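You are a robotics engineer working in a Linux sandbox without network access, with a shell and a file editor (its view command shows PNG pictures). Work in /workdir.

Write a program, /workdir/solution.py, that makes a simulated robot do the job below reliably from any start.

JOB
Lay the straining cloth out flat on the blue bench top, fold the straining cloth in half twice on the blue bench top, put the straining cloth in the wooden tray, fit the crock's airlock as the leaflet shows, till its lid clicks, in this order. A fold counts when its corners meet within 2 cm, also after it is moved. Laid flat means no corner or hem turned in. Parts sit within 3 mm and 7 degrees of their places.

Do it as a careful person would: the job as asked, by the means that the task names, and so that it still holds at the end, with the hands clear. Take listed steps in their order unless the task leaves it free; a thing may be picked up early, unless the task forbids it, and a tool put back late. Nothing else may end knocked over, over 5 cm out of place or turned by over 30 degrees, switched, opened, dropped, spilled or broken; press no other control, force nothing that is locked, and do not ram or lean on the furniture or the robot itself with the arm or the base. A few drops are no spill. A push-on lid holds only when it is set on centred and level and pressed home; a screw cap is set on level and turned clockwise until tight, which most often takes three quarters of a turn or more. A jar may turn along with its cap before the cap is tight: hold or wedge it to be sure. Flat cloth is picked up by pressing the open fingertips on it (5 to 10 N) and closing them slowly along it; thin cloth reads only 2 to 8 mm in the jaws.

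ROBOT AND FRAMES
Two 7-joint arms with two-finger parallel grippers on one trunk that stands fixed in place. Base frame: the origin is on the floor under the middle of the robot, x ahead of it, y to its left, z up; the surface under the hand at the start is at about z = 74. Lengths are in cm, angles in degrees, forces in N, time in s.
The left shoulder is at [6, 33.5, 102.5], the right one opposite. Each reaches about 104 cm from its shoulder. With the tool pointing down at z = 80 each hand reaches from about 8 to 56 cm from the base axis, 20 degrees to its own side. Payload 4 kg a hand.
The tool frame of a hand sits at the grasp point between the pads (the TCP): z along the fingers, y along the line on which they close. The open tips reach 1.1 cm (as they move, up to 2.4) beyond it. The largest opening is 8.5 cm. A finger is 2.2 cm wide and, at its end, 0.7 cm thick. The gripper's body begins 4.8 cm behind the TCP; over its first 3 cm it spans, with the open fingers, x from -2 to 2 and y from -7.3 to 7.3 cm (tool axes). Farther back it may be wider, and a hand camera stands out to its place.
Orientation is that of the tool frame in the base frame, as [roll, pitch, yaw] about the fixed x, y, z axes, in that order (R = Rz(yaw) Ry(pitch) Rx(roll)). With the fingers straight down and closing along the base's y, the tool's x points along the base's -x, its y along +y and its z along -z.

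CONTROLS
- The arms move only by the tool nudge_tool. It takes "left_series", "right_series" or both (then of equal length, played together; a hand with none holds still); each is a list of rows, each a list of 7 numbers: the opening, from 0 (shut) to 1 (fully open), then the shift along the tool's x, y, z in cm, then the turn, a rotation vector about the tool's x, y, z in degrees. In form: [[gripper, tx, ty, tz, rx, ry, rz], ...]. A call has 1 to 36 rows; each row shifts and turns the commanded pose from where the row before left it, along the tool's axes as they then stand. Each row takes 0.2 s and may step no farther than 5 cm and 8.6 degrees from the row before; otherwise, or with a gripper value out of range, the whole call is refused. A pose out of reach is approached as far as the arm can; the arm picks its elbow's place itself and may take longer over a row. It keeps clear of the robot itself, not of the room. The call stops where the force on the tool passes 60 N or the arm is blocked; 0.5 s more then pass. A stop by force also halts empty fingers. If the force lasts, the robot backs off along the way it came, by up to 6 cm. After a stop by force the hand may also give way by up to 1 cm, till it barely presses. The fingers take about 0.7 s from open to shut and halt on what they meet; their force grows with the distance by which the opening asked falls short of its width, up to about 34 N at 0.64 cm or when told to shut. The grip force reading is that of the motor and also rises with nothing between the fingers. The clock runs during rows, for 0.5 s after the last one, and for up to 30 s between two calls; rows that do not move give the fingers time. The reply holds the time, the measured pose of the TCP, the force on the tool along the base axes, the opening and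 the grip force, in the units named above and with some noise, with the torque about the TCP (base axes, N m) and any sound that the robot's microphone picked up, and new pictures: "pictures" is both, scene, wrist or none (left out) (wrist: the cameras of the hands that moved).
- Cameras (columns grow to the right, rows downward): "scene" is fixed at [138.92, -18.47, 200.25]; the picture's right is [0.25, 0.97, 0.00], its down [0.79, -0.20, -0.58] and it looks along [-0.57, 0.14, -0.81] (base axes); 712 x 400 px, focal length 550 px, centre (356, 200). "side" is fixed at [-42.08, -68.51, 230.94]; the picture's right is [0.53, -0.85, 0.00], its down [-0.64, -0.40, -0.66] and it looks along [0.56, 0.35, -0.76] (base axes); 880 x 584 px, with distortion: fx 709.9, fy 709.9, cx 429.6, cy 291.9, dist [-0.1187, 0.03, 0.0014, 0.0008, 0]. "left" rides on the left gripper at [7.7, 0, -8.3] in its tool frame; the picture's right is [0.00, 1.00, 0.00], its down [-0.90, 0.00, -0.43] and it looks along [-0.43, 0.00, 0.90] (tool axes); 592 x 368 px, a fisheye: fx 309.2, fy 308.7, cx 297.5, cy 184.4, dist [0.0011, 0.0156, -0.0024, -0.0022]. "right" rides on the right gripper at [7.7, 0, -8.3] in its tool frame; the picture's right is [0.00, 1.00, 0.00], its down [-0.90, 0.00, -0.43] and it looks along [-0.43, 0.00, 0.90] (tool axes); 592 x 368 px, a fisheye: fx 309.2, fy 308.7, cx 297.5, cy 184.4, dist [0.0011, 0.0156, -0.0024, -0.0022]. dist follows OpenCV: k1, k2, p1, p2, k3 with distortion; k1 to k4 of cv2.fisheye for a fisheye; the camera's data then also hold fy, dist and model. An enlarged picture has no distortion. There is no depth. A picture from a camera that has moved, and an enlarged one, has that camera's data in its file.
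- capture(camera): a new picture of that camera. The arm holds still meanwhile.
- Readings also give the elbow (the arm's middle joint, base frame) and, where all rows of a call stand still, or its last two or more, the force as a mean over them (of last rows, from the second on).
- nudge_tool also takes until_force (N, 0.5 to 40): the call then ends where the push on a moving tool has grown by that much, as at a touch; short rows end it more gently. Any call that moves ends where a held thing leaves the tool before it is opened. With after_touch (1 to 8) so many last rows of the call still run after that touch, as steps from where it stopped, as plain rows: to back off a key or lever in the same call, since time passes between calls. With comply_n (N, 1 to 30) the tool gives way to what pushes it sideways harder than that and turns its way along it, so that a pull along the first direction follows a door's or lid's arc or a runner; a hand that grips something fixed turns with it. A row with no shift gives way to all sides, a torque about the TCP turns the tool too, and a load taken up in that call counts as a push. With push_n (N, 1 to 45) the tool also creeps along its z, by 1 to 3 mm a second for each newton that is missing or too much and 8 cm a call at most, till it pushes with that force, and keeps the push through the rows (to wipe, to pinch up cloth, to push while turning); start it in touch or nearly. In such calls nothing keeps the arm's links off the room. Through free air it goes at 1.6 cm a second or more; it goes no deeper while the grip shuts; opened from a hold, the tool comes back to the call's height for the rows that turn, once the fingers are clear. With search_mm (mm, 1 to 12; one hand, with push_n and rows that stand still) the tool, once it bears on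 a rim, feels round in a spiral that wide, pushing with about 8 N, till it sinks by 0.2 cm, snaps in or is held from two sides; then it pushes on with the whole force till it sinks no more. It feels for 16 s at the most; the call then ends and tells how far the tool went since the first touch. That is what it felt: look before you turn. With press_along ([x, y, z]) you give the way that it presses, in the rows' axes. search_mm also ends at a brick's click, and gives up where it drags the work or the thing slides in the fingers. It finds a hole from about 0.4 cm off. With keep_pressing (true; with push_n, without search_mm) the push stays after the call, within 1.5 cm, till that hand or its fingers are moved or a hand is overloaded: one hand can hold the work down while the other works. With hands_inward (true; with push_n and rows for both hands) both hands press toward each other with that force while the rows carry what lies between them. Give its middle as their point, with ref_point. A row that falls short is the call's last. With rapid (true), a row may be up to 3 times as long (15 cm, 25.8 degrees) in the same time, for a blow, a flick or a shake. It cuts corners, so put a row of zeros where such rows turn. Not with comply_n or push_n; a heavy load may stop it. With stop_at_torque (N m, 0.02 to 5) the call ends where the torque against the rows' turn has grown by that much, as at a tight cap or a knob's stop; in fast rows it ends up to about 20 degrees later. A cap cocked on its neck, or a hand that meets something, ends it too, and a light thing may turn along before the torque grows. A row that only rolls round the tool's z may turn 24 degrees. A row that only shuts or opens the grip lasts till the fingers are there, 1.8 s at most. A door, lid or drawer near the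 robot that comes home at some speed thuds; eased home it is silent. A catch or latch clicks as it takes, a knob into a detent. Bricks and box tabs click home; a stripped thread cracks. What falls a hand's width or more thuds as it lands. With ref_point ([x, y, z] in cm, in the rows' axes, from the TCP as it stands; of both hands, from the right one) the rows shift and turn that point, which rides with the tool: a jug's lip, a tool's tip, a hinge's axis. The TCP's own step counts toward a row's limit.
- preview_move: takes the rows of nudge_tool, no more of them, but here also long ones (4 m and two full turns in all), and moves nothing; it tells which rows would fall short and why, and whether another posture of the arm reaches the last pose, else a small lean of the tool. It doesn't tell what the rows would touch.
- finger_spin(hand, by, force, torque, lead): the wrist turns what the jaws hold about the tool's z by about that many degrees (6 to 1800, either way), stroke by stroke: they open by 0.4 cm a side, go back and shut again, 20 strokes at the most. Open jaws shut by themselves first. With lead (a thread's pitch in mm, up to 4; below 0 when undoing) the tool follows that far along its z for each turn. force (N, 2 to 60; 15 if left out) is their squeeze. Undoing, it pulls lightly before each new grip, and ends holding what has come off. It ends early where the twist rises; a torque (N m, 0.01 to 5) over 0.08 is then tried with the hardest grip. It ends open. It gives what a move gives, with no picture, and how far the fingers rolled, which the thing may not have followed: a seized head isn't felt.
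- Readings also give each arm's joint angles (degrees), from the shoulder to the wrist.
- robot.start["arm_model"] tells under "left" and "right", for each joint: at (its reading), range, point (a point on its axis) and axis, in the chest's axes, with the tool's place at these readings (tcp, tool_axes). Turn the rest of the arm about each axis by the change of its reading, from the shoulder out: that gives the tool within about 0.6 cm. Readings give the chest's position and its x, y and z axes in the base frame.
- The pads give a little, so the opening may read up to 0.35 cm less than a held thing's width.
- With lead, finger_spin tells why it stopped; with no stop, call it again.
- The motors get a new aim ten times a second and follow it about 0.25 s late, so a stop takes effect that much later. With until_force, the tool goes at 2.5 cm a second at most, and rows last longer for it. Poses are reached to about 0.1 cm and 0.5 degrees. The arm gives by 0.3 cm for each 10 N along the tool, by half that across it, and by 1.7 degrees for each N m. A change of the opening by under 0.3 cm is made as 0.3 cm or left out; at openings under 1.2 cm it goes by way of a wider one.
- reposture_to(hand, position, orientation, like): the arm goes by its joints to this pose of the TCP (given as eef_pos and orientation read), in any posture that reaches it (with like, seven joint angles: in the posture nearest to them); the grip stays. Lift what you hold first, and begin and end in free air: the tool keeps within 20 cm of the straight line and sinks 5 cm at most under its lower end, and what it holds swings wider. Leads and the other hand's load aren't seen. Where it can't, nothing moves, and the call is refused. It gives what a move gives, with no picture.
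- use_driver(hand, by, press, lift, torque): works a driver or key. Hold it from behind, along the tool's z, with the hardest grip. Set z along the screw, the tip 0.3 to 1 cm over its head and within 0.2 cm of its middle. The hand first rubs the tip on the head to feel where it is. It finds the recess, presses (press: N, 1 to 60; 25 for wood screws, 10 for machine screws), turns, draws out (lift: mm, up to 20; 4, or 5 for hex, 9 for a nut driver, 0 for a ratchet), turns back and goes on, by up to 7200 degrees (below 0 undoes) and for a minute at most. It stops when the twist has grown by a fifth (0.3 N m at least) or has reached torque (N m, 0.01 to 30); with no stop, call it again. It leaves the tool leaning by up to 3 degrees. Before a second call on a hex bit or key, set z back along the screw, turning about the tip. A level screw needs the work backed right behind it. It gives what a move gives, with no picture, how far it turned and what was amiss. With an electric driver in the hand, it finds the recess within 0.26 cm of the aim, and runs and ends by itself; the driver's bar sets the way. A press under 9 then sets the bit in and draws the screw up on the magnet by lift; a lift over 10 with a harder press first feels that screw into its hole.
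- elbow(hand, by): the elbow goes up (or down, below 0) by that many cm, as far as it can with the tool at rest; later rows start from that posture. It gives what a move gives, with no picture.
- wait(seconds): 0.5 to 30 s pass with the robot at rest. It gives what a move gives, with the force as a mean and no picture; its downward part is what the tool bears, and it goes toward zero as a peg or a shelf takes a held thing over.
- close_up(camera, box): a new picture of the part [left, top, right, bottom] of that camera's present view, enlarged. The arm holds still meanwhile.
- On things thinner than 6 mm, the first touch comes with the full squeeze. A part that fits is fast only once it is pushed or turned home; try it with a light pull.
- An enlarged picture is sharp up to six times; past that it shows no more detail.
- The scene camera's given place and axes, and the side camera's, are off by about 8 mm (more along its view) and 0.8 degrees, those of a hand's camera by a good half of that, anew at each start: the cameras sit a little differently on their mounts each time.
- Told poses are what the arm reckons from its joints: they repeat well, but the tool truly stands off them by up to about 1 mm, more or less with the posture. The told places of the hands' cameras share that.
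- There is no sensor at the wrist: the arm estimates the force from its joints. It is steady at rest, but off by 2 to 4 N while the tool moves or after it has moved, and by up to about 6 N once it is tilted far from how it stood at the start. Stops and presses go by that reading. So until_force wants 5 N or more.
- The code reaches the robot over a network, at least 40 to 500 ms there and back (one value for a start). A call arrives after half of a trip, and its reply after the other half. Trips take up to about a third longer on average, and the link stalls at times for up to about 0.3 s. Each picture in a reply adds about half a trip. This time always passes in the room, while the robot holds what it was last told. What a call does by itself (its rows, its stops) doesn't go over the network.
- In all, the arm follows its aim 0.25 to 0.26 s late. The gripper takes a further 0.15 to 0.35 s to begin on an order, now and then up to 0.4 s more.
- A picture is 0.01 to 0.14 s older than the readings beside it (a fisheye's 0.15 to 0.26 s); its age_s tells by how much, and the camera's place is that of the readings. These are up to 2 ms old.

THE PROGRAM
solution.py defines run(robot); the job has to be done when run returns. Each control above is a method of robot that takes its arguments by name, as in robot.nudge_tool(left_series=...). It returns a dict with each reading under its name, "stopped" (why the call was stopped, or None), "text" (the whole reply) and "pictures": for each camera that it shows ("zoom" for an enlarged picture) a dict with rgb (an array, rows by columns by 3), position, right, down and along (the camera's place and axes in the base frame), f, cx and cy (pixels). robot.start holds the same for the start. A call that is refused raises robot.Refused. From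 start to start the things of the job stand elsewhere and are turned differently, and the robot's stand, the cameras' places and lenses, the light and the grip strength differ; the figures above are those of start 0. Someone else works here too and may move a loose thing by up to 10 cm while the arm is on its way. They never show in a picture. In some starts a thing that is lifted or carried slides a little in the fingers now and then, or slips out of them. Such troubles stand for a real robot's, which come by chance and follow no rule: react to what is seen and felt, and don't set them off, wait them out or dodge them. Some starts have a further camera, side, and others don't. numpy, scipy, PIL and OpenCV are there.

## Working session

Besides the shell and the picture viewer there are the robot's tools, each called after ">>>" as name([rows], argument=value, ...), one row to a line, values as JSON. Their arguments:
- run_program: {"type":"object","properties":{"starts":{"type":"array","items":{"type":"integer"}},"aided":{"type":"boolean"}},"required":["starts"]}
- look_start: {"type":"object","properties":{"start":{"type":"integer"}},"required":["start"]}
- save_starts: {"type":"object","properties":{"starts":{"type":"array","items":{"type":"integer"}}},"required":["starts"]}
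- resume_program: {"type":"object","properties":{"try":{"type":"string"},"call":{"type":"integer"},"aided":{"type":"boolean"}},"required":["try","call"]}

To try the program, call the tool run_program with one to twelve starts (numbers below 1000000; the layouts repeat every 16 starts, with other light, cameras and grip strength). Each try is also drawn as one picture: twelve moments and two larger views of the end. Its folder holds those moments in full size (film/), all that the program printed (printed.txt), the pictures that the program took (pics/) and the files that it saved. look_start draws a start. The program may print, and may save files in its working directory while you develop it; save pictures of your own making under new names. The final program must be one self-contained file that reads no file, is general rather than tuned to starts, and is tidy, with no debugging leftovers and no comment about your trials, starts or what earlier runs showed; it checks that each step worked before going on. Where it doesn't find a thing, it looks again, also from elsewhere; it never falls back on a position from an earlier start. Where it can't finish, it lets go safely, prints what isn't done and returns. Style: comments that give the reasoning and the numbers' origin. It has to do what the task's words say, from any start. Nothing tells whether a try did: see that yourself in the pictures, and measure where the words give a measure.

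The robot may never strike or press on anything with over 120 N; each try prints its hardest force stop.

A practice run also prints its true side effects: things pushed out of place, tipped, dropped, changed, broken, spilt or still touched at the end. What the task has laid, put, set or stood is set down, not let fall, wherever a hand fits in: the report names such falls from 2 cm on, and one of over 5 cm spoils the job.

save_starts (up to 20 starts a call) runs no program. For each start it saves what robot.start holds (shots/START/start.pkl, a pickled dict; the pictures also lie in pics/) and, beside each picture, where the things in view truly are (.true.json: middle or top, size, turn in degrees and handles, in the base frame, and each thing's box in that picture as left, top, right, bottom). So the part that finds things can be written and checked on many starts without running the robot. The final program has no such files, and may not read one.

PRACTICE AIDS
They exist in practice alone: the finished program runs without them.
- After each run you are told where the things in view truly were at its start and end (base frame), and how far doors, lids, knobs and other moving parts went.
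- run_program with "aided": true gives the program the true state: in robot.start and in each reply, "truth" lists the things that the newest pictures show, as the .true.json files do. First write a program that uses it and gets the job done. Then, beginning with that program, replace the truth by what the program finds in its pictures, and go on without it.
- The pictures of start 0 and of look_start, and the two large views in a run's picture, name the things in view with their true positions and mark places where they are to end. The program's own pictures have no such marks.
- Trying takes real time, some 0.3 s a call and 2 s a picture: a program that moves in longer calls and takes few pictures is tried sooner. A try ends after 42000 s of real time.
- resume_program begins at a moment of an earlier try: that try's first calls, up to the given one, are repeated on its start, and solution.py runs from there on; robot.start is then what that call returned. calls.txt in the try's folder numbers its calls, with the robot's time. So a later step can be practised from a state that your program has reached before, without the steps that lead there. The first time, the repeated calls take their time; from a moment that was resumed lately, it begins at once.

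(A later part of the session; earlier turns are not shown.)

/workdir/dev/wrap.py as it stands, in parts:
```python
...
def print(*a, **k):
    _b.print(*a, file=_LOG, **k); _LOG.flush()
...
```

```bash
cd /workdir; cat src/b_arms.py src/g_site.py
```

```text
# -------------------------------------------------------------------------------------------------- motion

class Arms:
    """Turns waypoints in the base frame into the rows of nudge_tool, and keeps track of what was commanded."""

    # Above the crock and out of the other hand's way.
    REST = {hand: Way(np.array([49.0, 31 * SIDE[hand], 102]), downward(), OPEN) for hand in HANDS}

    def __init__(self, robot):
        self.robot, self.last = robot, robot.start
        self.opening = {hand: min(OPEN, self.gap(hand)) for hand in HANDS}
        self.p, self.R, self.turn = {}, {}, {}
        for hand in HANDS:
            self.aim_from(hand, *self.pose(hand)[:2], roll=self.joints(hand)[6])

    def pose(self, hand):
        R = Rot.from_euler('xyz', self.last[hand + '_orientation'], degrees=True).as_matrix()
        return Way(np.array(self.last[hand + '_eef_pos'], float), R, self.gap(hand))

    def joints(self, hand):
        return np.array(self.last[hand + '_joint angles'], float)

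    def gap(self, hand):
        return self.last[hand + '_finger_gap']

    def tip(self, hand):
        return self.p[hand] + TIP * self.R[hand][:, 2]

    def aim_from(self, hand, p, R, roll=None):
        """Take p and R as the commanded pose, with the roll that is nearest to the one so far."""
        turn = swing_and_roll(hand, R)
        roll = self.turn[hand][3] if roll is None else roll
        turn[3] = roll + wrap(turn[3] - roll)
        self.p[hand], self.R[hand], self.turn[hand] = p, R, turn

    def shifted(self, hand, by, gap=None, rows=1):
        return Way(self.p[hand] + by, None, gap, rows)

    def raised(self, hand, z):
        rise = z - self.p[hand][2]
        return Way(eased(hand, Way(self.p[hand] + rise * UP, self.R[hand])).p) if rise > 0 else None

    def rows_to(self, ways, step):
        """Rows that take each hand straight to its waypoint, all hands arriving together."""
        ends, count = {}, 1
        for hand, way in ways.items():
            p = self.p[hand] if way.p is None else way.p
            turn = self.turn[hand] if way.R is None else swing_and_roll(hand, way.R)
            tenths = [from_swing_and_roll(hand, each) for each in np.linspace(self.turn[hand], turn, 11)]
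            angle = 10 * max(map(angle_between, tenths, tenths[1:]))        # a row may turn 8.6 degrees
            count = max(count, way.rows, math.ceil(distance(p, self.p[hand]) / step), math.ceil(angle / 8.3))
            ends[hand] = (p, turn)
        rows = {hand: [] for hand in ways}
        for hand, (p, turn) in ends.items():
            if ways[hand].gap is not None:
                self.opening[hand] = float(np.clip(ways[hand].gap, 0, OPEN))
            for each in np.linspace(self.turn[hand], turn, count + 1)[1:]:
                R = from_swing_and_roll(hand, each)
                rotation = Rot.from_matrix(self.R[hand].T @ R).as_rotvec(degrees=True)
                row = np.r_[self.opening[hand] / OPEN, self.R[hand].T @ (p - self.p[hand]) / count, rotation]
                rows[hand].append(row.tolist())
                self.R[hand] = R
            self.p[hand], self.turn[hand] = p, turn
        return rows

    def play(self, plan, step=4.8, **options):
        """Play a list of waypoints for each hand. Returns why the move ended early, if it did."""
        rows = {hand: [] for hand in plan}
        for ways in zip(*plan.values()):
            if any(ways):
                for hand, more in self.rows_to({hand: way or Way() for hand, way in zip(plan, ways)}, step).items():
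                    rows[hand] += more
        count = len(next(iter(rows.values())))
        if not count:
            return None
        size = math.ceil(count / math.ceil(count / 36))
        for first in range(0, count, size):
            series = {hand + '_series': rows[hand][first:first + size] for hand in plan}
            self.last = self.robot.nudge_tool(**series, **options)
            stopped = self.last['stopped'] or ('out of reach' if 'out of reach' in self.last['text'] else None)
            if stopped:
                break
        if stopped or 'push_n' in options:
            for hand in plan:
                p, R = self.pose(hand)[:2]
                # Along the tool the arm gives 0.3 cm for 10 N, and the pads a little more.
                give = 0.04 * (R[:, 2] @ self.last[hand + '_contact_force']) if 'push_n' in options else 0.0
                steady = angle_between(R, self.R[hand]) < 3
                self.aim_from(hand, p - give * R[:, 2], self.R[hand] if steady else R,
                              roll=None if steady else self.joints(hand)[6] - 40)
        return stopped

    def go(self, plan, step=4.8, within=0.6):
        """A move through free air, checked against the readings and corrected. Two degrees count as 1 cm."""
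        stopped = self.play(plan, step)
        aims = {hand: Way(self.p[hand], self.R[hand]) for hand in plan}
        for attempt in range(4):
            if stopped:
                raise Trouble('a move was stopped: ' + stopped[:80])
            errors = {hand: max(distance(self.pose(hand).p, aim.p), (angle_between(self.pose(hand).R, aim.R) - 1) / 2)
                      for hand, aim in aims.items()}
            off = [hand for hand in plan if errors[hand] > within]
            if not off:
                return
            if attempt == 3 or attempt and max(errors.values()) > 3:
                break
            if attempt:                                 # the first time, the arm may just be late
                for hand in off:
                    self.aim_from(hand, *self.pose(hand)[:2])
            stopped = self.play({hand: [aims[hand]] for hand in off}, min(step, 3))
        for hand in off:
            self.aim_from(hand, *self.pose(hand)[:2])
        if max(errors.values()) > 1.5:
            raise Trouble('the %s hand did not get where it should' % off[0])

    def lift_elbow(self, hand, beyond):
        """Elbows drift down and out, toward the wall, as the hands turn. The third joint tells how far."""
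        if abs(self.joints(hand)[2]) > beyond:
            try:
                self.last = self.robot.elbow(hand=hand, by=30)
            except self.robot.Refused:
                pass

    def go_warily(self, plan, step=4.8):
        """Where the left arm reaches across, a sinking elbow flips its wrist, so it is lifted at every waypoint."""
        for ways in zip(*plan.values()):
            self.go({hand: [way._replace(rows=5)] for hand, way in zip(plan, ways)}, step, 1.5)
            self.lift_elbow('left', 20)

    def flipped(self, hand):
        """Whether shoulder or wrist have gone over into a posture with less room."""
        q = self.joints(hand)
        return q[1] < 0 or q[5] < 0 or abs(q[2]) > 70

    def rest(self, hands=HANDS):
        """Up and back to the resting place, with the elbow up and the wrist bent down."""
        def way_home(hand):                             # a flipped arm would swing its elbow out on the way
            return [self.raised(hand, 98), None if self.flipped(hand) else self.REST[hand]]

        if self.play({hand: way_home(hand) for hand in hands}):
            for hand in hands:
                self.play({hand: way_home(hand)})
        for hand in hands:
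            rest = self.REST[hand]
            if self.flipped(hand) or distance(self.pose(hand).p, rest.p) > 3:
                orientation = Rot.from_matrix(rest.R).as_euler('xyz', degrees=True).tolist()
                self.last = self.robot.reposture_to(hand=hand, position=rest.p.tolist(), orientation=orientation,
                                                    like=[0, 20, 0, 85, 0, 75, 0])
                self.aim_from(hand, *self.pose(hand)[:2], roll=0)
            self.lift_elbow(hand, 35)

    def squeeze(self, hands):
        """On thin cloth the fingers often halt with a weak grip; easing them and shutting again gives the full one."""
        for _ in range(3):
            weak = [hand for hand in hands if self.last[hand + '_gripper_force'] < 18]
            if weak:
                self.play({hand: [Way(gap=max(0.33, self.gap(hand) + 0.08), rows=3), Way(gap=0, rows=3)]
                           for hand in weak})


# ------------------------------------------------------------------------------------------------ the bench

class Site:
    """The bench and what stands on it, as last seen."""

    def __init__(self, robot):
        self.arms = Arms(robot)
        self.eyes = Eyes(self.arms)
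        self.bench = self.tray = self.heap = self.cloth_y = None
        self.things, self.tilts = {}, []

    def survey(self):
        """Find everything with both cameras, from further places if the first two don't show it all."""
        eyes = self.eyes
        for count, (x, y, turn) in enumerate([(52, 21, 90), (56, 21, 0), (66, 36, 0), (50, 36, 0), (66, 16, 0)]):
            eyes.aim({hand: eyes.viewpoint(hand, (x, y * SIDE[hand], 122), -turn * SIDE[hand]) for hand in HANDS})
            for hand in HANDS:
                eyes.whole(hand)
            if count == 0:
                continue
            left, right = (eyes.calibrate(hand) for hand in HANDS)
            self.bench = bench = find_bench(left)
            if bench:
                self.tray = next(filter(None, (find_tray(picture, bench) for picture in right[::-1])), None)
                self.things = {}
                self.heap = self.cloth_in(right[-1], (bench.left + bench.right) / 2) or self.heap
            if bench and self.tray and self.heap:
                self.cloth_y = self.heap.centre[1]
                self.things = find_things(left, bench, [(*xy, 1.5, TOP + 4) for xy in self.heap.rim[::20]])
                if len(self.things) == len(LOOKS):
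                    break
        if 'crock' not in self.things:
            raise Trouble('bench, tray, cloth and crock are not all to be seen')
        self.measure_edge()

    def measure_edge(self):
        """The fingers will work 3 mm from the bench's edge, so it is measured from close by."""
        for y in self.cloth_y + np.array([-16, -28, -4]):
            edge = self.bench.edge
            self.eyes.aim({'right': self.eyes.viewpoint('right', (edge + 8, y, TOP + 25), lean=10)})
            picture = self.eyes.enlarged('right', (edge, y, TOP), 10)
            edge = edge_near(picture, edge, y + np.arange(-8, 8.1, 0.5), 2.5)
            if edge is not None:
                self.bench = self.bench._replace(edge=edge)
                return
        raise Trouble("the bench's edge is not to be seen")

    def posts(self):
        return posts_of(self.things) + tray_posts(self.tray)

    def cloth_in(self, picture, y, z=TOP + 0.1):
        """The cloth on the bench around y, if the picture shows it."""
        edge, right, left = self.bench
        plan = Plan(picture, (edge + 21, y), 27, z)
        posts = posts_of(self.things)
        if self.tray:
            posts += tray_posts(self.tray) + [(*self.tray.centre, TRAY_SIDE / 2, TRAY_TOP)]
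        xs, ys = np.moveaxis(plan.points, -1, 0)
        leaflet = (xs > edge + LEAFLET - 1) & (ys > (left + right) / 2 + 6)
        overhang = (xs > edge - 4.5) & (plan.light > 0)     # the floor and the robot's stand are darker than the top
        mask = cloth_mask(plan, ((xs > edge) | overhang) & (ys > right + 0.3) & ~leaflet & ~plan.hidden_by(posts))
        return None if mask is None else Cloth(plan, mask)

    def see_cloth(self):
        """The cloth from above, with the camera turned and set off so that its fingers are out of the way."""
        edge, right, left = self.bench
        places = [self.cloth_y, right + 63, right + 35]
        while places:
            y = places.pop(0)
            self.eyes.aim({'left': Arms.REST['left'],
                           'right': self.eyes.viewpoint('right', (edge + 19, y - 12, TOP + 52), 90)})
            picture = self.eyes.enlarged('right', (edge + 21, y, TOP), 27)
            cloth = self.cloth_in(picture, y)
            if cloth is None:
                continue
            if abs(cloth.rim[:, 1] - y).max() > 26 and abs(cloth.centre[1] - y) > 3 and places:
                places[0] = cloth.centre[1]             # it runs out of the picture
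                continue
            # From this height the camera's tilt is worth 3 mm; the bench's edge in the same picture takes it out.
            # The tilt stays the same, so the median of all pictures guards against a shadow taken for that edge.
            covered = cloth.plan.points[cloth.mask & (cloth.plan.points[..., 0] < edge + 2), 1]
            free = [line for line in y + np.arange(-26, 26, 0.5) if not (abs(covered - line) < 1.5).any()]
            seen = edge_near(picture, edge, free, 1.2) if len(free) > 8 else None
            if seen is not None:
                self.tilts.append(edge - seen)
            picture.position[0] += np.median(self.tilts or [0])
            self.cloth_y = cloth.centre[1]
            return self.cloth_in(picture, y, TOP + (0.1 if cloth.open > 0.45 else 0.6)) or cloth
        raise Trouble('the cloth is not to be seen on the bench')

    def see_things(self, skip, gap=OPEN):
        """Find the crock and the small things anew, from two sides."""
        edge, _, left = self.bench
        pictures = []
        for x, y in ((18, -44), (24, -22)):
            self.eyes.aim({'left': self.eyes.viewpoint('left', (edge + x, left + y, 122))._replace(gap=gap)})
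            pictures.append(self.eyes.whole('left'))
        things = find_things(pictures, self.bench, skip=skip)
        if 'crock' not in things:
            raise Trouble('the crock is not to be seen')
        self.things = things

    def see_tray(self):
        """Find the tray anew, first where it should be. Returns the picture."""
        edge, right, _ = self.bench
        for x, y in (self.tray.centre, (edge + 42, right + 25), (edge + 28, right + 45)):
            self.eyes.aim({'left': Arms.REST['left'], 'right': self.eyes.viewpoint('right', (x - 9, y, 122))})
            picture = self.eyes.whole('right')
            tray = find_tray(picture, self.bench)
            if tray:
                self.tray = tray
                return picture
        raise Trouble('the tray is not to be seen')

    def see_cloth_in_tray(self):
        self.see_tray()
        centre, angle, _ = self.tray
        plan = Plan(self.eyes.enlarged('right', np.r_[centre, TRAY_FLOOR], 16), centre, 16, TRAY_FLOOR + 0.6)
        mask = cloth_mask(plan, abs(spun(plan.points - centre, -angle)).max(2) < TRAY_SIDE / 2)
        return None if mask is None else Cloth(plan, mask)

    def move_tray(self, centre, angle, avoid=None):
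        """Slide the tray by its left wall, taking hold away from the points to avoid. Returns a picture of it."""
        arms = self.arms
        for _ in range(4):
            picture = self.see_tray()
            tray = self.tray
            if distance(tray.centre, centre) < 2.5 and abs(tray.angle - angle) < 8:
                return picture

            def wall(along, centre=tray.centre, angle=tray.angle):
                return centre + spun((along, (tray.size[1] - TRAY_WALL) / 2), angle)

            along = -6 if avoid is None else max((-6, -9, -3, 0),
                                                 key=lambda along: min(3.5, distance(avoid, wall(along)).min()))
            start, end = wall(along), wall(along, centre, angle)
            lean = min(range(0, 41, 2), key=lambda lean: sum(strain('right', above(xy, 1.6, downward(turn, lean)))
                                                             for xy, turn in ((start, tray.angle), (end, angle))))
            R = downward(tray.angle, lean)
            arms.go({'right': [eased('right', above(start, 20, R, 3.4)), above(start, 5, R, 3.4)]})
            if not arms.play({'right': [above(start, 1.6, R, 3.4)]}, 0.5, until_force=10):
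                arms.play({'right': [Way(gap=0), Way()]})
            if abs(arms.gap('right') - TRAY_WALL) < 0.5:
                ways = [above(wall(along, tray.centre + (centre - tray.centre) * k, turn), 1.75, downward(turn, lean))
                        for k, turn in zip(np.linspace(0, 1, 5), np.linspace(tray.angle, angle, 5))]
                if not arms.play({'right': ways + [above(end, 1.6, ways[-1].R)]}, 2.2):
                    self.tray = tray._replace(centre=np.array(centre), angle=angle)
            arms.play({'right': [Way(gap=3.0), Way(), arms.raised('right', TOP + 10)]}, 3)
        raise Trouble('the tray could not be moved')
```

```bash
cd /workdir; cat t50.py; python3 t50.py 022 029 031 2>&1 | tail -50; cat src/f_cloth_see.py
```

```text
import re,glob,numpy as np,itertools,sys
np.set_printoptions(precision=1,suppress=True,linewidth=200)
for f in sorted(sum([glob.glob('runs/%s_*/log.txt'%r) for r in sys.argv[1:]],[])):
    L=open(f).read().split('\n')
    for i,l in enumerate(L):
        if l.startswith('MISSES') and len(l.split(']')[0].split('[')[1].split())==2:
            S=[k for k in range(i) if L[k].startswith('SEEN')]
            def get(k):
                g=re.search(r'size \[(.*?)\] gaps.*sides \[(.*?)\].*corners (.*\]\])',L[k]); t=re.search(r'TRUE (\[\[.*?\]\])',L[k+1])
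                return np.array(g.group(1).split(),float),np.array(g.group(2).split(),float),np.array(eval(g.group(3))),t and np.array(eval(t.group(1)))
            z,sd,C,T=get(S[-1]); z0,sd0,C0,T0=get(S[-2]); z1,sd1,C1,T1=get(S[-3])
            far=np.array(re.search(r'\[(.*?)\]',[x for x in L[:i] if x.startswith('FAR')][-1]).group(1).split(),float)
            edge=float(re.search(r'edge=np.float64\((.*?)\)',next(x for x in L if x.startswith('lane'))).group(1))
            near=C1[:2,0]+(C0[:1:-1,0]-C1[:1:-1,0])
            s='%-13s D%.0f len%s over%s | after R%+.1f L%+.1f | pull %.1f | top-far L%+.1f R%+.1f | lower L %.1f'%(f[5:17],z0[0],sd1[[3,1]],edge-near,sd[1],sd[3],C0[3,0]-far[0],C[3,0]-far[0],C[2,0]-(far[0]+C0[2,0]-C0[3,0]),far[0]-C[0,0]-z[0])
            if T is not None:
                top=np.argsort(T0[:,0])[:2]; low=np.argsort(T0[:,0])[2:]
                s+=' | true top-low '+str(T[top].mean(0)[:2]-T[low].mean(0)[:2])
            print(s)
022_start1/l  D34 len[0.1 0.1] over[1.7 3.1] | after R-0.1 L-0.3 | pull 2.8 | top-far L-0.2 R+1.6 | lower L -0.1 | true top-low [-0.1 -0.4]
022_start12/  D34 len[ 0.2 -0.2] over[1.8 2. ] | after R-0.5 L-0.6 | pull 2.4 | top-far L+0.2 R-0.1 | lower L -0.7 | true top-low [-0.2 -0.4]
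022_start14/  D34 len[-0.3 -0.2] over[1.2 2.5] | after R-0.1 L-0.4 | pull 1.5 | top-far L-0.1 R+0.5 | lower L -0.3 | true top-low [ 0.1 -0.8]
022_start2/l  D34 len[-0.4 -0.1] over[1.1 3. ] | after R+0.1 L-0.6 | pull 2.5 | top-far L-0.3 R+1.2 | lower L -0.3 | true top-low [-0.3 -0.5]
022_start4/l  D34 len[-0.1  0.2] over[1.1 3. ] | after R-0.1 L-0.3 | pull 1.9 | top-far L-1.1 R+1.0 | lower L 0.7 | true top-low [-0.1  0.7]
022_start5/l  D39 len[0.1 0.7] over[1.5 2.9] | after R+0.2 L-0.3 | pull 1.9 | top-far L-0.6 R+1.1 | lower L 0.3 | true top-low [0.4 0.1]
022_start51/  D34 len[-0.4  0. ] over[1.2 2.8] | after R-0.1 L-0.2 | pull 2.3 | top-far L-0.3 R+0.9 | lower L 0.1 | true top-low [-0.8  0.2]
022_start6/l  D34 len[0.  0.5] over[1.7 3. ] | after R-0.2 L-0.3 | pull 2.3 | top-far L-0.1 R+1.2 | lower L -0.2 | true top-low [ 0.6 -0.4]
022_start7/l  D34 len[ 0.1 -0.3] over[2.  2.5] | after R-0.3 L+0.0 | pull 1.7 | top-far L-0.4 R+0.6 | lower L 0.4 | true top-low [ 0.6 -0.2]
022_start8/l  D34 len[-0.3 -0.2] over[1.1 2.7] | after R-0.1 L-0.7 | pull 1.7 | top-far L-0.6 R+1.2 | lower L -0.1 | true top-low [ 0.6 -1.1]
022_start9/l  D34 len[-0.6  0.2] over[1.  3.2] | after R-0.4 L-0.1 | pull 2.5 | top-far L+0.3 R+0.4 | lower L -0.4 | true top-low [-0.6 -0.3]
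029_start53/  D34 len[0.3 0.2] over[1.8 2.7] | after R+0.1 L-0.4 | pull 2.9 | top-far L+0.0 R+1.2 | lower L -0.4 | true top-low [ 0.2 -3.2]
029_start57/  D34 len[-0.2 -0.1] over[1.7 2.4] | after R+0.1 L-0.4 | pull 2.3 | top-far L-0.1 R+1.4 | lower L -0.2 | true top-low [0.2 0.5]
029_start58/  D39 len[0.  0.8] over[1.7 2.7] | after R-0.7 L-0.5 | pull 2.4 | top-far L+0.5 R+0.8 | lower L -1.1 | true top-low [0.5 0.9]
029_start59/  D39 len[0.3 0.5] over[1.9 2.2] | after R+0.1 L+0.1 | pull 1.9 | top-far L-0.1 R+0.7 | lower L 0.2 | true top-low [0.7 0.2]
029_start60/  D39 len[0.2 0.2] over[1.8 2.1] | after R-0.1 L+0.4 | pull 1.6 | top-far L+0.9 R-0.2 | lower L -0.5 | true top-low [ 0.9 -2.5]
029_start62/  D39 len[0.3 0.4] over[1.9 2.2] | after R-0.2 L-0.5 | pull 2.1 | top-far L-0.2 R-0.3 | lower L -0.4 | true top-low [-0.3 -2.3]
029_start66/  D34 len[-0.   0.2] over[1.8 2.6] | after R+0.1 L-0.1 | pull 1.7 | top-far L-0.3 R-0.1 | lower L 0.2 | true top-low [0.3 0.4]
029_start67/  D34 len[-0.4  0.1] over[1.5 2.3] | after R-0.1 L-0.0 | pull 1.5 | top-far L-0.2 R+0.2 | lower L 0.2 | true top-low [0.4 0.4]
029_start71/  D39 len[0.7 0.5] over[2.  2.8] | after R+0.3 L-0.0 | pull 2.4 | top-far L-0.0 R+1.5 | lower L 0.0 | true top-low [0.1 0.7]
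031_start112  D39 len[0.4 0.8] over[2.1 3. ] | after R+1.6 L-0.3 | pull 2.1 | top-far L+1.0 R+2.6 | lower L -1.3
031_start114  D34 len[0.2 0.1] over[2.  2.8] | after R+0.1 L-0.8 | pull 2.6 | top-far L-0.4 R+1.3 | lower L -0.3
031_start115  D34 len[0.3 0.2] over[2.  2.8] | after R+0.2 L-0.0 | pull 1.7 | top-far L+0.3 R+1.0 | lower L -0.3
031_start117  D34 len[0.1 0.6] over[2.2 2.9] | after R+0.0 L-0.3 | pull 2.4 | top-far L+0.3 R+0.6 | lower L -0.5
031_start119  D39 len[0.2 0.9] over[1.3 3.1] | after R+0.2 L-0.3 | pull 2.9 | top-far L-0.0 R+1.5 | lower L -0.3
031_start121  D34 len[-0.1  0. ] over[2.  2.8] | after R-0.1 L-0.1 | pull 2.3 | top-far L+0.2 R+0.8 | lower L -0.3
031_start122  D34 len[-0.   0.6] over[2.  2.8] | after R+0.3 L-0.5 | pull 2.2 | top-far L+0.2 R+0.6 | lower L -0.7
031_start123  D34 len[-0.4  0.4] over[1.5 3.4] | after R-0.0 L-0.7 | pull 1.9 | top-far L-0.4 R+1.2 | lower L -0.3
031_start124  D34 len[-0.3  0. ] over[1.3 2.9] | after R-0.2 L-0.5 | pull 1.9 | top-far L-0.3 R+1.0 | lower L -0.2
031_start125  D34 len[-0.6  0.4] over[1.7 2.7] | after R-0.1 L-0.2 | pull 2.2 | top-far L+0.7 R-0.0 | lower L -1.0
031_start126  D39 len[0.4 0.8] over[1.9 2.7] | after R+0.7 L-0.2 | pull 1.9 | top-far L+0.3 R+1.4 | lower L -0.5
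031_start127  D34 len[0.1 0. ] over[1.6 3. ] | after R-0.2 L-0.2 | pull 2.3 | top-far L+0.1 R+1.1 | lower L -0.3
# ------------------------------------------------------------------------------------------ seeing the cloth

WIDTH, LENGTH = 34.4, 39.0              # along the hems and between them
STRIPE = 3.9                            # from a hem to the middle of its pair of stripes
WHOLE = [(LENGTH, WIDTH), (WIDTH, LENGTH)]

# Corners go near left, near right, far right, far left. size is (depth, width), as it should be. The tips are
# where the cloth comes nearest to the corners, the gaps how near, and spill how far it sticks out of the rectangle.
Outline = namedtuple('Outline', 'corners angle size tips gaps spill')


def sides_of(outline):
    """Lengths of the near, right, far and left side."""
    return distance(outline.corners, np.roll(outline.corners, -1, 0))


def cloth_mask(plan, allowed):
    """The largest patch of cream with red stripes, out to the sharpest edge round it."""
    allowed = allowed & plan.seen
    stripes = plan.coloured((30, 70), 0.3) & allowed
    burnt = plan.rgb[..., :2].min(2) > 243              # in a bright picture the cream turns white
    pale = (plan.warm > 0.05) & (plan.strength < 0.42) & (abs(plan.red) < 0.16) & (plan.light > -0.7) | burnt
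    patches = plan.morph(pale & allowed | stripes, cv2.MORPH_CLOSE, 0.3)
    patches = plan.morph(patches, cv2.MORPH_OPEN, 0.4)          # without the joints of the floor
    core = largest(plan.morph(ndi.binary_fill_holes(patches), cv2.MORPH_OPEN, 1.0))
    if (core & pale).sum() < 50 * plan.density ** 2:
        return None
    # Glare turns the blue top grey, so only what is nearly as warm as the cloth, or clearly blue, is sure.
    cream, zone = np.percentile(plan.warm[core & pale], 60), plan.morph(core, cv2.MORPH_DILATE, 1.6)
    markers = np.zeros(core.shape, np.int32)
    wood = plan.morph(plan.coloured((5, 28), 0.45), cv2.MORPH_OPEN, 0.5)
    markers[(plan.warm < cream - 0.28) | wood | ~allowed | ~zone] = 1
    sure = pale & (plan.warm > cream - 0.09) | burnt | stripes
    markers[plan.morph(sure & patches & zone, cv2.MORPH_ERODE, 0.1)] = 2
    grown = cv2.watershed(np.ascontiguousarray(plan.rgb), markers) == 2
    return ndi.binary_fill_holes(largest(plan.morph(grown, cv2.MORPH_OPEN, 0.2)))


def corner_near(picture, guess, *sides):
    """The place near guess from which two edges of the cloth run along sides. Where none shows, guess itself."""
    plan, places, steps = Plan(picture, guess, 7, TOP + 0.2), guess + grid(2.5, 0.1), []
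    cream = np.clip((plan.warm + 0.28) / 0.5, 0, 1)     # 0 on the blue top
    for along, inward in (sides, sides[::-1]):
        line = places[:, None] + np.outer(np.arange(0.3, 2.8, 0.3), along)
        step = plan.at(cream, line + 0.2 * inward) - plan.at(cream, line - 0.2 * inward)
        steps.append((step * plan.at(plan.seen, line)).mean(1))
    best = np.argmax(sum(steps))
    return places[best] if min(step[best] for step in steps) > 0.2 else guess


class Cloth:
    """The cloth as one picture shows it."""

    def __init__(self, plan, mask):
        self.plan, self.mask = plan, mask
        self.open = mask.sum() / plan.density ** 2 / (WIDTH * LENGTH)
        self.centre = plan.points[mask].mean(0)
        self.rim = plan.rim(mask)
        red = plan.coloured((30, 70), 0.3) & plan.morph(mask, cv2.MORPH_ERODE, 0.2)
        self.stripes = plan.points[::2, ::2][red[::2, ::2]]

    def outline(self, sizes):
        """The rectangle of one of the sizes that most of the rim and the stripes agree with.

        The far side counts for less: it is the one that was held last, and may be turned in.
        """
        line, best = np.arange(-60, 60, 0.1), None

        def tally(places, blur):
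            return ndi.gaussian_filter1d(np.histogram(places, np.r_[line, 60])[0].astype(float), blur * 10)

        for angle in np.arange(-45, 45, 0.5):
            rim, stripes = (spun(points - self.centre, -angle) for points in (self.rim, self.stripes))
            rims, reds = [tally(each, 0.4) for each in rim.T], [tally(each, 0.9) for each in stripes.T]
            for size in sizes:
                score, middle = 0, []
                for span, edges, red, trust in zip(size, rims, reds, (0.5, 1)):
                    def at(values, offset):
                        return np.interp(line + offset, line, values)

                    below = np.cumsum(edges)
                    outside = at(below, -span / 2 - 1) + below[-1] - at(below, span / 2 + 1)
                    votes = at(edges, -span / 2) + trust * at(edges, span / 2) - 0.08 * outside
                    if span == LENGTH:
                        votes += at(red, STRIPE - span / 2) + at(red, span / 2 - STRIPE)
                    score += votes.max()
                    middle.append(line[votes.argmax()] + 0.05)
                if best is None or score > best[0]:
                    best = (score, angle, np.array(size), np.array(middle))
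        _, angle, size, middle = best
        rim = spun(self.rim - self.centre, -angle) - middle
        corners = np.array([self.corner(size / 2 - rim * signs, size) * -signs + size / 2 * signs
                            for signs in np.array([(-1, 1), (-1, -1), (1, -1), (1, 1)])])
        corners = self.centre + spun(corners + middle, angle)
        tips = self.rim[distance(self.rim[:, None], corners).argmin(0)]
        return Outline(corners, angle, size, tips, distance(tips, corners), (abs(rim) - size / 2).max())

    def front(self, depth):
        """An outline from the near side alone, which holds even where another side is turned in."""
        def straight_part(angle):
            x = spun(self.rim, -angle)[:, 0]
            lines = x.min() + np.arange(0, 3, 0.1)
            votes = np.exp(-((x[:, None] - lines) / 0.5) ** 2).sum(0)
            return votes.max(), angle, lines[votes.argmax()]

        _, angle, line = max(map(straight_part, np.arange(-30, 30, 0.5)))
        x, y = spun(self.rim, -angle).T
        strip, near = y[abs(x - line - 1.75) < 1.25], []
        for end, inward in ((strip.max(), -1), (strip.min(), 1)):
            beside = x[(abs(y - end - 4 * inward) < 2) & (x < line + 2.5)]
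            near.append((np.median(beside) if len(beside) else line, end))
        corners = spun(np.r_[near, np.array(near[::-1]) + (depth, 0)], angle)
        tips = self.rim[distance(self.rim[:, None], corners).argmin(0)]
        return Outline(corners, angle, np.array([depth, np.ptp(strip)]), tips, distance(tips, corners), 0.0)

    @staticmethod
    def corner(rim, size):
        """Where the two sides meet, with the rim given from the rectangle's corner inward. Cloth shears a little."""
        corner = np.zeros(2)
        for axis in (0, 1):
            along, off = rim[:, 1 - axis], rim[:, axis]
            near = (along > 2.5) & (along < min(14, size[1 - axis] - 2.5)) & (abs(off) < 2)
            if near.sum() > 70:
                line = np.polyfit(along[near], off[near], 1)
                if abs(line[0]) < 0.15 and np.std(off[near] - np.polyval(line, along[near])) < 0.2:
                    corner[axis] = line[1]
        return corner

    def hem_ends(self):
        """Both ends of the longest run of stripes that shows, left one first, with the way it runs there."""
        if len(self.stripes) < 20:
            return None
        tree = linkage(self.stripes, 'single')
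        runs = fcluster(tree, max(4.5, tree[-1, 2] - 0.01), 'distance')     # two hems at most; folds hide a few cm
        found = []
        for run in set(runs):
            points = self.stripes[runs == run]
            apart = distance(points[:, None], points[None])
            ends = [(points[apart[end] < 2.5].mean(0), unit(points[end] - points[apart[end] < 6].mean(0)))
                    for end in np.unravel_index(apart.argmax(), apart.shape)]
            found.append((apart.max(), sorted(ends, key=lambda end: -end[0][1])))
        length, ends = max(found, key=lambda each: each[0])
        return ends if length > 10 else None
```

```bash
cd /workdir; ls runs | grep -E '^0(2|3)' | tr '\n' ' '; echo; ls runs/031_start112 | grep -v -E '^(rec|c[0-9])'; grep -n -E 'SEEN|MISSES|FAR|CLOTH END' runs/031_start112/log.txt | tail -14 | cut -c1-330
```

```text
020_start0 020_start11 020_start12 020_start14 020_start2 020_start3 020_start4 020_start5 020_start51 020_start55 020_start7 020_start9 021_start1 021_start12 021_start13 021_start14 021_start2 021_start4 021_start5 021_start51 021_start55 021_start6 021_start7 021_start9 022_start1 022_start12 022_start14 022_start15 022_start2 022_start4 022_start5 022_start51 022_start6 022_start7 022_start8 022_start9 023_start14 024_start14 025_start14 026_start14 027_start14 028_start14 029_start48 029_start53 029_start57 029_start58 029_start59 029_start60 029_start61 029_start62 029_start63 029_start66 029_start67 029_start71 030_start14 031_start112 031_start114 031_start115 031_start117 031_start119 031_start121 031_start122 031_start123 031_start124 031_start125 031_start126 031_start127 
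calls.txt
film.png
log.txt
printed.txt
solution.py
182:SEEN open 0.99 angle 0.0 size [34.4 39. ] gaps [0.2 0.1 0.2 0.1] sides [-1.  -0.3  0.6 -0.3] spill 0.4 corners [[35.6, -9.4], [35.6, -47.5], [69.7, -48.2], [69.7, -8.6]] 
218:FAR left [68.11 -8.89] was [69.71 -8.59] no truth
220:FAR right [ 67.48 -48.18] was [ 69.68 -48.18] no truth
231:SEEN open 0.51 angle -1.0 size [17.2 39. ] gaps [0.1 0.1 0.1 0. ] sides [ 0.6  0.1  0.5 -0.2] spill 0.5 corners [[51.1, -8.2], [50.4, -47.9], [67.7, -48.0], [68.2, -8.5]] 
233:MISSES [1.04 1.13 0.52 0.67] [0.36 0.27]
243:SEEN open 0.51 angle 1.5 size [39.  17.2] gaps [0.  0.2 0.1 0.2] sides [-0.1  0.8 -0.   0.4] spill 0.8 corners [[40.5, -8.9], [40.4, -26.0], [80.2, -25.0], [79.9, -7.9]] 
253:SEEN open 0.50 angle -0.5 size [39.  17.2] gaps [0.1 0.6 0.2 0.2] sides [-0.5  0.3  0.1 -0. ] spill 0.4 corners [[35.5, -9.2], [34.7, -25.9], [74.0, -26.5], [74.5, -9.3]] 
286:FAR left [72.37 -9.47] was [74.47 -9.27] no truth
300:SEEN open 0.26 angle -1.0 size [19.5 17.2] gaps [0.2 0.2 0.8 0.2] sides [ 0.1  1.6  0.4 -0.3] spill 1.1 corners [[54.2, -9.1], [53.4, -26.4], [74.5, -26.8], [73.4, -9.2]] 
302:MISSES [0.34 0.39] [1.08]
311:SEEN open 0.26 angle -3.5 size [17.2  19.61] gaps [0.2 0.3 0.3 0.8] sides [0. 0. 0. 0.] spill 0.0 corners [[41.0, -7.0], [39.8, -26.6], [57.0, -27.7], [58.2, -8.1]] 
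321:SEEN open 0.25 angle -1.5 size [17.2  18.87] gaps [0.8 0.1 0.5 1.1] sides [0. 0. 0. 0.] spill 0.0 corners [[34.9, -7.6], [34.6, -26.5], [51.8, -26.9], [52.1, -8.1]] 
374:SEEN open 0.27 angle 2.5 size [17.2 19.5] gaps [0.4 0.3 0.1 0.2] sides [ 1.4 -0.2  1.6 -0.5] spill 1.5 corners [[59.4, -7.4], [60.2, -28.2], [77.2, -27.4], [76.2, -6.4]] 
398:CLOTH END 725.3 {'fit the float', 'fit the cup', 'fit the ring', 'fit the bung', 'fit the lid'} None
```

```bash
cd /workdir; cat > t51.py <<'E'
import re,glob,numpy as np,sys
np.set_printoptions(precision=1,suppress=True,linewidth=200)
known={127:.9,124:1.15,126:1.9,119:.8,112:3.9,115:1.8,122:1.3,123:1.0,125:1.4,117:1.05,121:1.0}
for f in sorted(sum([glob.glob('runs/%s_*/log.txt'%r) for r in sys.argv[1:]],[])):
    L=open(f).read().split('\n')
    idx=[i for i,l in enumerate(L) if l.startswith('SEEN') and i and 'see_cloth_in_tray' in L[i-1]]
    end=[l for l in L if l.startswith('CLOTH END')]
    for i in idx:
        g=re.search(r'size \[(.*?)\] gaps \[(.*?)\] sides \[(.*?)\] spill (\S+)',L[i])
        m=end and re.search(r"'own_corners': (\[\[.*?\]\])",end[0])
        st=int(re.search(r'start(\d+)',f).group(1))
        if m:
            T=np.array(eval(m.group(1))); sp=np.linalg.norm(T[:,None]-T[None],axis=-1).max(); d=np.ptp(T,axis=0)
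        else: sp=known.get(st,np.nan); d=''
        print('%-14s'%f[5:17],g and 'open %s size %s gaps %s sides %s spill %s'%(L[i].split()[2],g.group(1),g.group(2),g.group(3),g.group(4)),'| %.1f'%sp,d, 'LAST' if i==idx[-1] else '')
E
python3 t51.py 022 029 031
```

```text
022_start1/l   open 0.25 size 19.5 17.2 gaps 0.2 0.1 0.1 0.3 sides -0.  -0.  -0.2  0.4 spill 0.5 | 0.7 [0.4 0.2 0.5] LAST
022_start12/   open 0.23 size 19.5 17.2 gaps 0.6 0.5 0.2 0.7 sides -0.1 -1.2 -0.4 -1.1 spill 0.2 | 2.6 [1.9 1.8 0.4] LAST
022_start14/   open 0.24 size 19.5 17.2 gaps 1.5 0.2 0.3 0.2 sides -0.4 -0.8  0.  -0.9 spill 0.6 | 2.3 [1.6 1.6 0.7] LAST
022_start2/l   open 0.24 size 19.5 17.2 gaps 1.1 0.2 0.4 0.2 sides -0.3 -0.8  0.2 -1.3 spill 0.3 | 0.8 [0.6 0.6 0.4] LAST
022_start4/l   open 0.26 size 19.5 17.2 gaps 0.9 0.2 0.1 0.3 sides -0.2  0.1 -0.1  0.8 spill 0.6 | 1.3 [1.2 0.4 0.5] LAST
022_start5/l   open 0.26 size 17.2 19.5 gaps 0.8 0.2 0.1 0.  sides  0.2 -0.2 -0.1  0.4 spill 0.7 | 1.5 [1.1 0.4 0.9] LAST
022_start51/   open 0.24 size 19.5 17.2 gaps 1.  0.1 0.2 0.2 sides -0.3 -1.7  0.3 -0.3 spill 0.4 | 1.4 [0.5 0.8 1.3] LAST
022_start6/l   open 0.23 size 19.5 17.2 gaps 0.6 0.3 0.4 0.2 sides -0.2 -1.  -0.  -1.6 spill 0.2 | 0.8 [0.2 0.8 0.5] LAST
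022_start7/l   open 0.24 size 19.5 17.2 gaps 1.9 0.1 0.5 0.2 sides -0.2 -1.1 -0.   0.  spill 1.1 | 1.2 [1.1 0.5 0.8] LAST
022_start8/l   open 0.25 size 19.5 17.2 gaps 0.2 0.2 0.1 0.1 sides -0.1  0.2 -0.2 -0.3 spill 0.4 | 1.3 [0.6 1.3 0.3] LAST
022_start9/l   open 0.25 size 19.5 17.2 gaps 0.1 0.2 0.1 0.1 sides -0.2  0.2 -0.2  0.1 spill 0.4 | 0.5 [0.3 0.3 0.4] LAST
029_start53/   open 0.26 size 19.5 17.2 gaps 1.5 0.1 0.1 1.2 sides  0.3 -0.2  0.1 -0.  spill 1.2 | 3.8 [3.8 1.1 0.2] LAST
029_start57/   open 0.24 size 19.5 17.2 gaps 1.9 0.2 0.5 0.4 sides -0.1 -1.1 -0.4  0.7 spill 0.6 | 1.7 [1.4 0.4 0.8] LAST
029_start58/   open 0.26 size 17.2 19.5 gaps 1.9 0.3 0.1 0.1 sides  1.9 -0.3 -0.4  1.1 spill 1.5 | 2.8 [1.6 2.2 0.9] LAST
029_start59/   open 0.25 size 17.2 19.5 gaps 0.3 0.4 0.4 0.1 sides -0.1 -0.1 -0.3 -0.1 spill 0.5 | 1.5 [0.5 1.3 0.6] LAST
029_start66/   open 0.24 size 19.5 17.2 gaps 1.  0.2 0.1 0.5 sides -0.2 -1.4  0.   0.5 spill 0.4 | 1.1 [1.  0.7 0.4] LAST
029_start67/   open 0.25 size 19.5 17.2 gaps 0.8 0.2 0.3 0.1 sides -0.1 -0.1 -0.5  0.6 spill 0.6 | 1.3 [1.2 0.2 0.6] LAST
029_start71/   open 0.25 size 17.2 19.5 gaps 0.5 0.1 0.1 0.1 sides  0.  -0.3 -0.2  0.1 spill 0.4 | 1.5 [1.  1.3 0.8] LAST
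031_start112   open 0.27 size 17.2 19.5 gaps 0.4 0.3 0.1 0.2 sides  1.4 -0.2  1.6 -0.5 spill 1.5 | 3.9  LAST
031_start114   open 0.25 size 19.5 17.2 gaps 0.1 0.1 0.1 0.3 sides -0.2 -0.2 -0.1 -0.1 spill 0.5 | nan  LAST
031_start115   open 0.23 size 19.5 17.2 gaps 1.6 0.2 0.7 1.5 sides -0.1 -0.5 -0.2  0.3 spill 0.3 | 1.8  LAST
031_start117   open 0.25 size 19.5 17.2 gaps 0.7 0.2 0.1 0.1 sides -0.3 -0.1 -0.2  0.4 spill 0.5 | 1.1  LAST
031_start119   open 0.25 size 17.2 19.5 gaps 0.1 0.1 0.2 0.2 sides -0.1 -0.2 -0.  -0.4 spill 0.3 | 0.8  LAST
031_start121   open 0.25 size 19.5 17.2 gaps 0.2 0.1 0.3 0.1 sides -0.3  0.2 -0.2 -0.2 spill 0.5 | 1.0  LAST
031_start122   open 0.25 size 19.5 17.2 gaps 0.6 0.2 0.1 0.1 sides -0.3 -0.2 -0.1  0.3 spill 0.4 | 1.3  LAST
031_start123   open 0.25 size 19.5 17.2 gaps 0.1 0.1 0.3 0.1 sides -0.2  0.4 -0.2 -0.1 spill 0.5 | 1.0  LAST
031_start124   open 0.25 size 19.5 17.2 gaps 0.2 0.2 0.3 0.2 sides -0.3  0.2  0.1 -0.4 spill 0.3 | 1.1  LAST
031_start125   open 0.24 size 19.5 17.2 gaps 0.2 0.2 0.3 0.2 sides -0.4 -0.  -0.4 -0.4 spill 0.3 | 1.4  LAST
031_start126   open 0.24 size 17.2 19.5 gaps 1.6 0.2 0.6 0.1 sides -0.3 -0.4  0.  -0.8 spill 0.9 | 1.9  LAST
031_start127   open 0.25 size 19.5 17.2 gaps 0.1 0.1 0.3 0.2 sides -0.5  0.1  0.2 -0.1 spill 0.3 | 0.9  LAST
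```

```bash
cd /workdir; grep -n -i -E 'stopp|force' runs/031_start123/log.txt | cut -c1-420 | grep -v -i 'until_force' | head -20; cat runs/031_start123/printed.txt | head -20
```

```text
35:  #27 t57.0 pinch_pass<lay_flat<put_cloth_away | l p[41.5, -22.6, 115.4] F[1, -2, 1] g0.27/23 J[54, 28, 2, 56, -10, 68, -50] | r p[42.0, -46.0, 115.4] F[1, 1, 0] g0.65/16 J[-48, 15, -28, 73, -3, 98, 20] | stopped in row 10 (right hand): the force on the tool changed by as much as was asked; the commanded pose now lies on the row's line, as far along as the tool got
41:  #32 t68.8 lay_down<lay_flat<put_cloth_away | l p[44.9, -30.4, 102.2] F[-2, 0, 3] g0.23/23 J[56, 44, 1, 52, -9, 57, -49] | stopped in row 11 (left hand): the force on the tool passed its limit at 60 N (the readings are from after the stop) (hand on the other arm); the commanded pose is now the measured one
59:  #46 t101.9 pinch_pass<lay_flat<put_cloth_away | l p[41.5, -18.6, 115.2] F[0, -3, 1] g0.99/21 J[56, 24, 10, 64, -16, 66, -44] | r p[42.4, -50.0, 115.6] F[1, 1, -2] g0.46/24 J[-57, 20, -39, 68, 2, 100, 20] | stopped in row 19 (right hand): the force on the tool changed by as much as was asked; the commanded pose now lies on the row's line, as far along as the tool got
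121:  #93 t209.4 pinch_pass<lay_flat<put_cloth_away | l p[41.6, -20.5, 115.2] F[0, -3, 1] g0.23/23 J[50, 31, -6, 50, -4, 77, -54] | r p[42.3, -48.6, 115.6] F[0, 2, -2] g0.27/23 J[-43, 16, -19, 69, -4, 100, 71] | stopped in row 5 (right hand): the force on the tool changed by as much as was asked; the commanded pose now lies on the row's line, as far along as the tool got
440:  #335 t649.0 insert<fit | l p[69.6, 7.3, 92.4] F[0, 2, 1] g3.27/12 J[25, 51, 3, 50, 2, 69, -24] | stopped in row 11 (left hand): the force on the tool changed by as much as was asked; the commanded pose now lies on the row's line, as far along as the tool got
452:  #345 t664.2 push<seat_home<fit | l p[70.4, 7.3, 93.0] F[-1, 2, 4] g1.56/0 J[25, 52, 3, 47, 2, 71, -24] | stopped in row 1 (left hand): the held thing left the tool; the commanded pose is now the measured one
```

```bash
cd /workdir; sed -n 14,48p runs/031_start123/log.txt | cut -c1-330; grep -l 'other arm' runs/0[23]*/log.txt; grep -h -o -E '#[0-9]+ t[0-9.]+ [a-z_<]+ .*passed its limit.*' runs/0[23]*/log.txt | sed -E 's/\| l p.*\| stopped/stopped/' | cut -c1-220
```

```text
  #11 t18.8 move_tray<put_cloth_away<put_cloth_away | r p[46.3, -29.1, 81.4] F[0, 0, 0] g3.46/0 J[6, 28, -4, 124, 20, 18, -39]
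  #12 t20.7 move_tray<put_cloth_away<put_cloth_away | r p[46.4, -29.1, 78.0] F[-2, -1, -1] g3.46/0 J[9, 33, 0, 125, 22, 11, -41]
  #13 t22.1 move_tray<put_cloth_away<put_cloth_away | r p[46.4, -29.1, 78.0] F[-2, 0, -1] g0.42/20 J[8, 33, 0, 125, 22, 11, -41]
  #14 t27.1 move_tray<put_cloth_away<put_cloth_away | r p[77.8, -52.4, 78.2] F[0, -2, -2] g0.42/21 J[-24, 68, -23, 43, 21, 59, 8]
  #15 t28.9 move_tray<put_cloth_away<put_cloth_away | r p[77.7, -52.4, 83.9] F[0, -1, -2] g3.00/0 J[-23, 65, -23, 40, 20, 66, 9]
  #16 t31.4 see_tray<move_tray<put_cloth_away | l p[49.0, 31.0, 102.0] F[0, 1, 1] g8.51/0 J[6, 18, 4, 90, -2, 72, -1] | r p[70.8, -61.9, 110.9] F[3, -1, -2] g8.51/0 J[-45, 40, -34, 51, 10, 64, 21]
  #17 capture whole<see_tray<move_tray
TRAYVOTES 47
  #18 t35.0 see_cloth<lay_flat<put_cloth_away | l p[49.0, 31.0, 102.0] F[0, 1, 1] g8.51/0 J[5, 18, 4, 90, -2, 72, -1] | r p[51.3, -32.3, 115.2] F[1, 0, -2] g8.51/0 J[-47, 32, -62, 64, 3, 94, 81]
  #19 close_up enlarged<see_cloth<lay_flat
SEEN open 0.28 None 
     no truth
FRONT None []
SIDES [('hem', 1.8)]
  #20 t40.7 pinch<pinch_pass<lay_flat | l p[63.7, -11.4, 86.6] F[2, 1, 4] g5.05/0 J[27, 63, -19, 38, 5, 71, 55] | r p[51.8, -25.2, 86.4] F[0, -1, -1] g5.05/0 J[-20, 28, -29, 122, 13, 11, 14]
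  #21 t42.0 pinch<pinch_pass<lay_flat | l p[63.7, -11.3, 78.9] F[0, 0, 2] g5.05/0 J[26, 68, -19, 43, 5, 62, 56] | r p[51.8, -25.1, 78.8] F[1, 1, -1] g5.05/0 J[-11, 38, -18, 125, 15, -4, 14]
  #22 t43.1 pinch<pinch_pass<lay_flat | l p[63.6, -11.3, 76.8] F[0, 0, 2] g5.05/0 J[26, 69, -19, 44, 5, 60, 56] | r p[51.8, -25.2, 76.8] F[1, -1, 0] g5.05/0 J[-10, 40, -16, 126, 15, -7, 14]
  #23 t46.5 pinch<pinch_pass<lay_flat | l p[61.2, -11.2, 76.8] F[-1, 1, 7] g0.34/5 J[26, 66, -19, 53, 5, 54, 55] | r p[50.7, -23.2, 76.9] F[3, -3, 8] g0.76/20 J[-4, 40, -13, 128, 12, -10, 13]
  #24 t47.3 pinch<pinch_pass<lay_flat | l p[61.2, -11.2, 76.8] F[0, 1, 5] g0.34/4 J[26, 66, -19, 52, 5, 54, 54] | r p[50.6, -23.1, 76.9] F[3, -2, 4] g0.80/20 J[-4, 39, -13, 128, 12, -10, 13]
  #25 t49.5 squeeze<pinch<pinch_pass | l p[61.2, -11.2, 76.8] F[0, 1, 5] g0.27/23 J[26, 66, -19, 52, 5, 55, 55]
  #26 t54.4 pinch_pass<lay_flat<put_cloth_away | l p[41.7, -26.2, 115.4] F[0, -1, 2] g0.27/23 J[57, 34, 3, 47, -9, 71, -53] | r p[42.0, -42.3, 115.3] F[3, 0, -2] g0.72/18 J[-43, 12, -27, 76, -4, 97, 16]
  #27 t57.0 pinch_pass<lay_flat<put_cloth_away | l p[41.5, -22.6, 115.4] F[1, -2, 1] g0.27/23 J[54, 28, 2, 56, -10, 68, -50] | r p[42.0, -46.0, 115.4] F[1, 1, 0] g0.65/16 J[-48, 15, -28, 73, -3, 98, 20] | stopped in row 10 (right hand): the force on the tool changed by as much as was asked; the commanded pose now lies on the row
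  #28 t60.3 squeeze<pinch_pass<lay_flat | r p[42.0, -46.0, 115.3] F[1, -2, -1] g0.00/19 J[-47, 15, -28, 72, -3, 98, 20]
Laying the cloth flat: a hand does not hold the cloth
  #29 t62.1 lay_down<lay_flat<put_cloth_away | r p[42.0, -50.1, 118.3] F[0, 2, 0] g3.38/0 J[-49, 18, -26, 62, -1, 106, 23]
  #30 t64.7 rest<lay_down<lay_flat | r p[49.0, -31.2, 102.0] F[0, -1, 0] g8.51/0 J[-20, 21, -32, 89, 11, 73, -13]
  #31 t66.1 lay_down<lay_flat<put_cloth_away | l p[41.5, -29.3, 122.5] F[1, 0, 1] g0.27/23 J[58, 32, 2, 43, -10, 67, -54]
  #32 t68.8 lay_down<lay_flat<put_cloth_away | l p[44.9, -30.4, 102.2] F[-2, 0, 3] g0.23/23 J[56, 44, 1, 52, -9, 57, -49] | stopped in row 11 (left hand): the force on the tool passed its limit at 60 N (the readings are from after the stop) (hand on the other arm); the commanded pose is now the measured one
  #33 t70.8 let_go<lay_down<lay_flat | l p[44.4, -28.7, 107.5] F[-6, 1, -6] g3.34/0 J[56, 41, 1, 48, -8, 65, -49]
  #34 t74.8 rest<lay_down<lay_flat | l p[51.5, 30.8, 100.3] F[0, 0, 1] g8.47/0 J[7, 22, 8, 87, -5, 72, 4] | r p[49.7, -31.4, 101.6] F[2, 0, -3] g8.51/0 J[-20, 24, -31, 86, 11, 76, -12]
  #35 t76.0 rest<lay_down<lay_flat | l p[49.0, 31.0, 102.0] F[0, 0, 1] g8.47/0 J[2, 18, 0, 90, 0, 72, -2]
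  #36 t79.2 see_cloth<lay_flat<put_cloth_away | l p[49.0, 31.0, 102.0] F[0, 0, 1] g8.47/0 J[2, 18, 0, 89, 0, 73, -3] | r p[52.5, -50.7, 114.3] F[2, 0, 0] g8.51/0 J[-49, 46, -54, 38, 10, 115, 98]
  #37 t79.9 see_cloth<lay_flat<put_cloth_away | r p[52.5, -50.7, 114.3] F[2, 0, 0] g8.51/0 J[-49, 46, -54, 38, 10, 115, 98]
  #38 t80.8 see_cloth<lay_flat<put_cloth_away | r p[51.3, -50.1, 115.2] F[2, 0, 1] g8.51/0 J[-52, 42, -55, 43, 8, 112, 98]
  #39 close_up enlarged<see_cloth<lay_flat
runs/020_start5/log.txt
runs/021_start14/log.txt
runs/022_start2/log.txt
runs/029_start61/log.txt
runs/031_start123/log.txt
#125 t232.5 fold<fold_twice<put_cloth_away stopped in row 4 (left hand): the force on the tool passed its limit at 62 N (the readings are from after the stop); the commanded pose is now the measured one
#32 t68.8 lay_down<lay_flat<put_cloth_away stopped in row 11 (left hand): the force on the tool passed its limit at 60 N (the readings are from after the stop) (hand on the other arm); the commanded pose is now the measu
```

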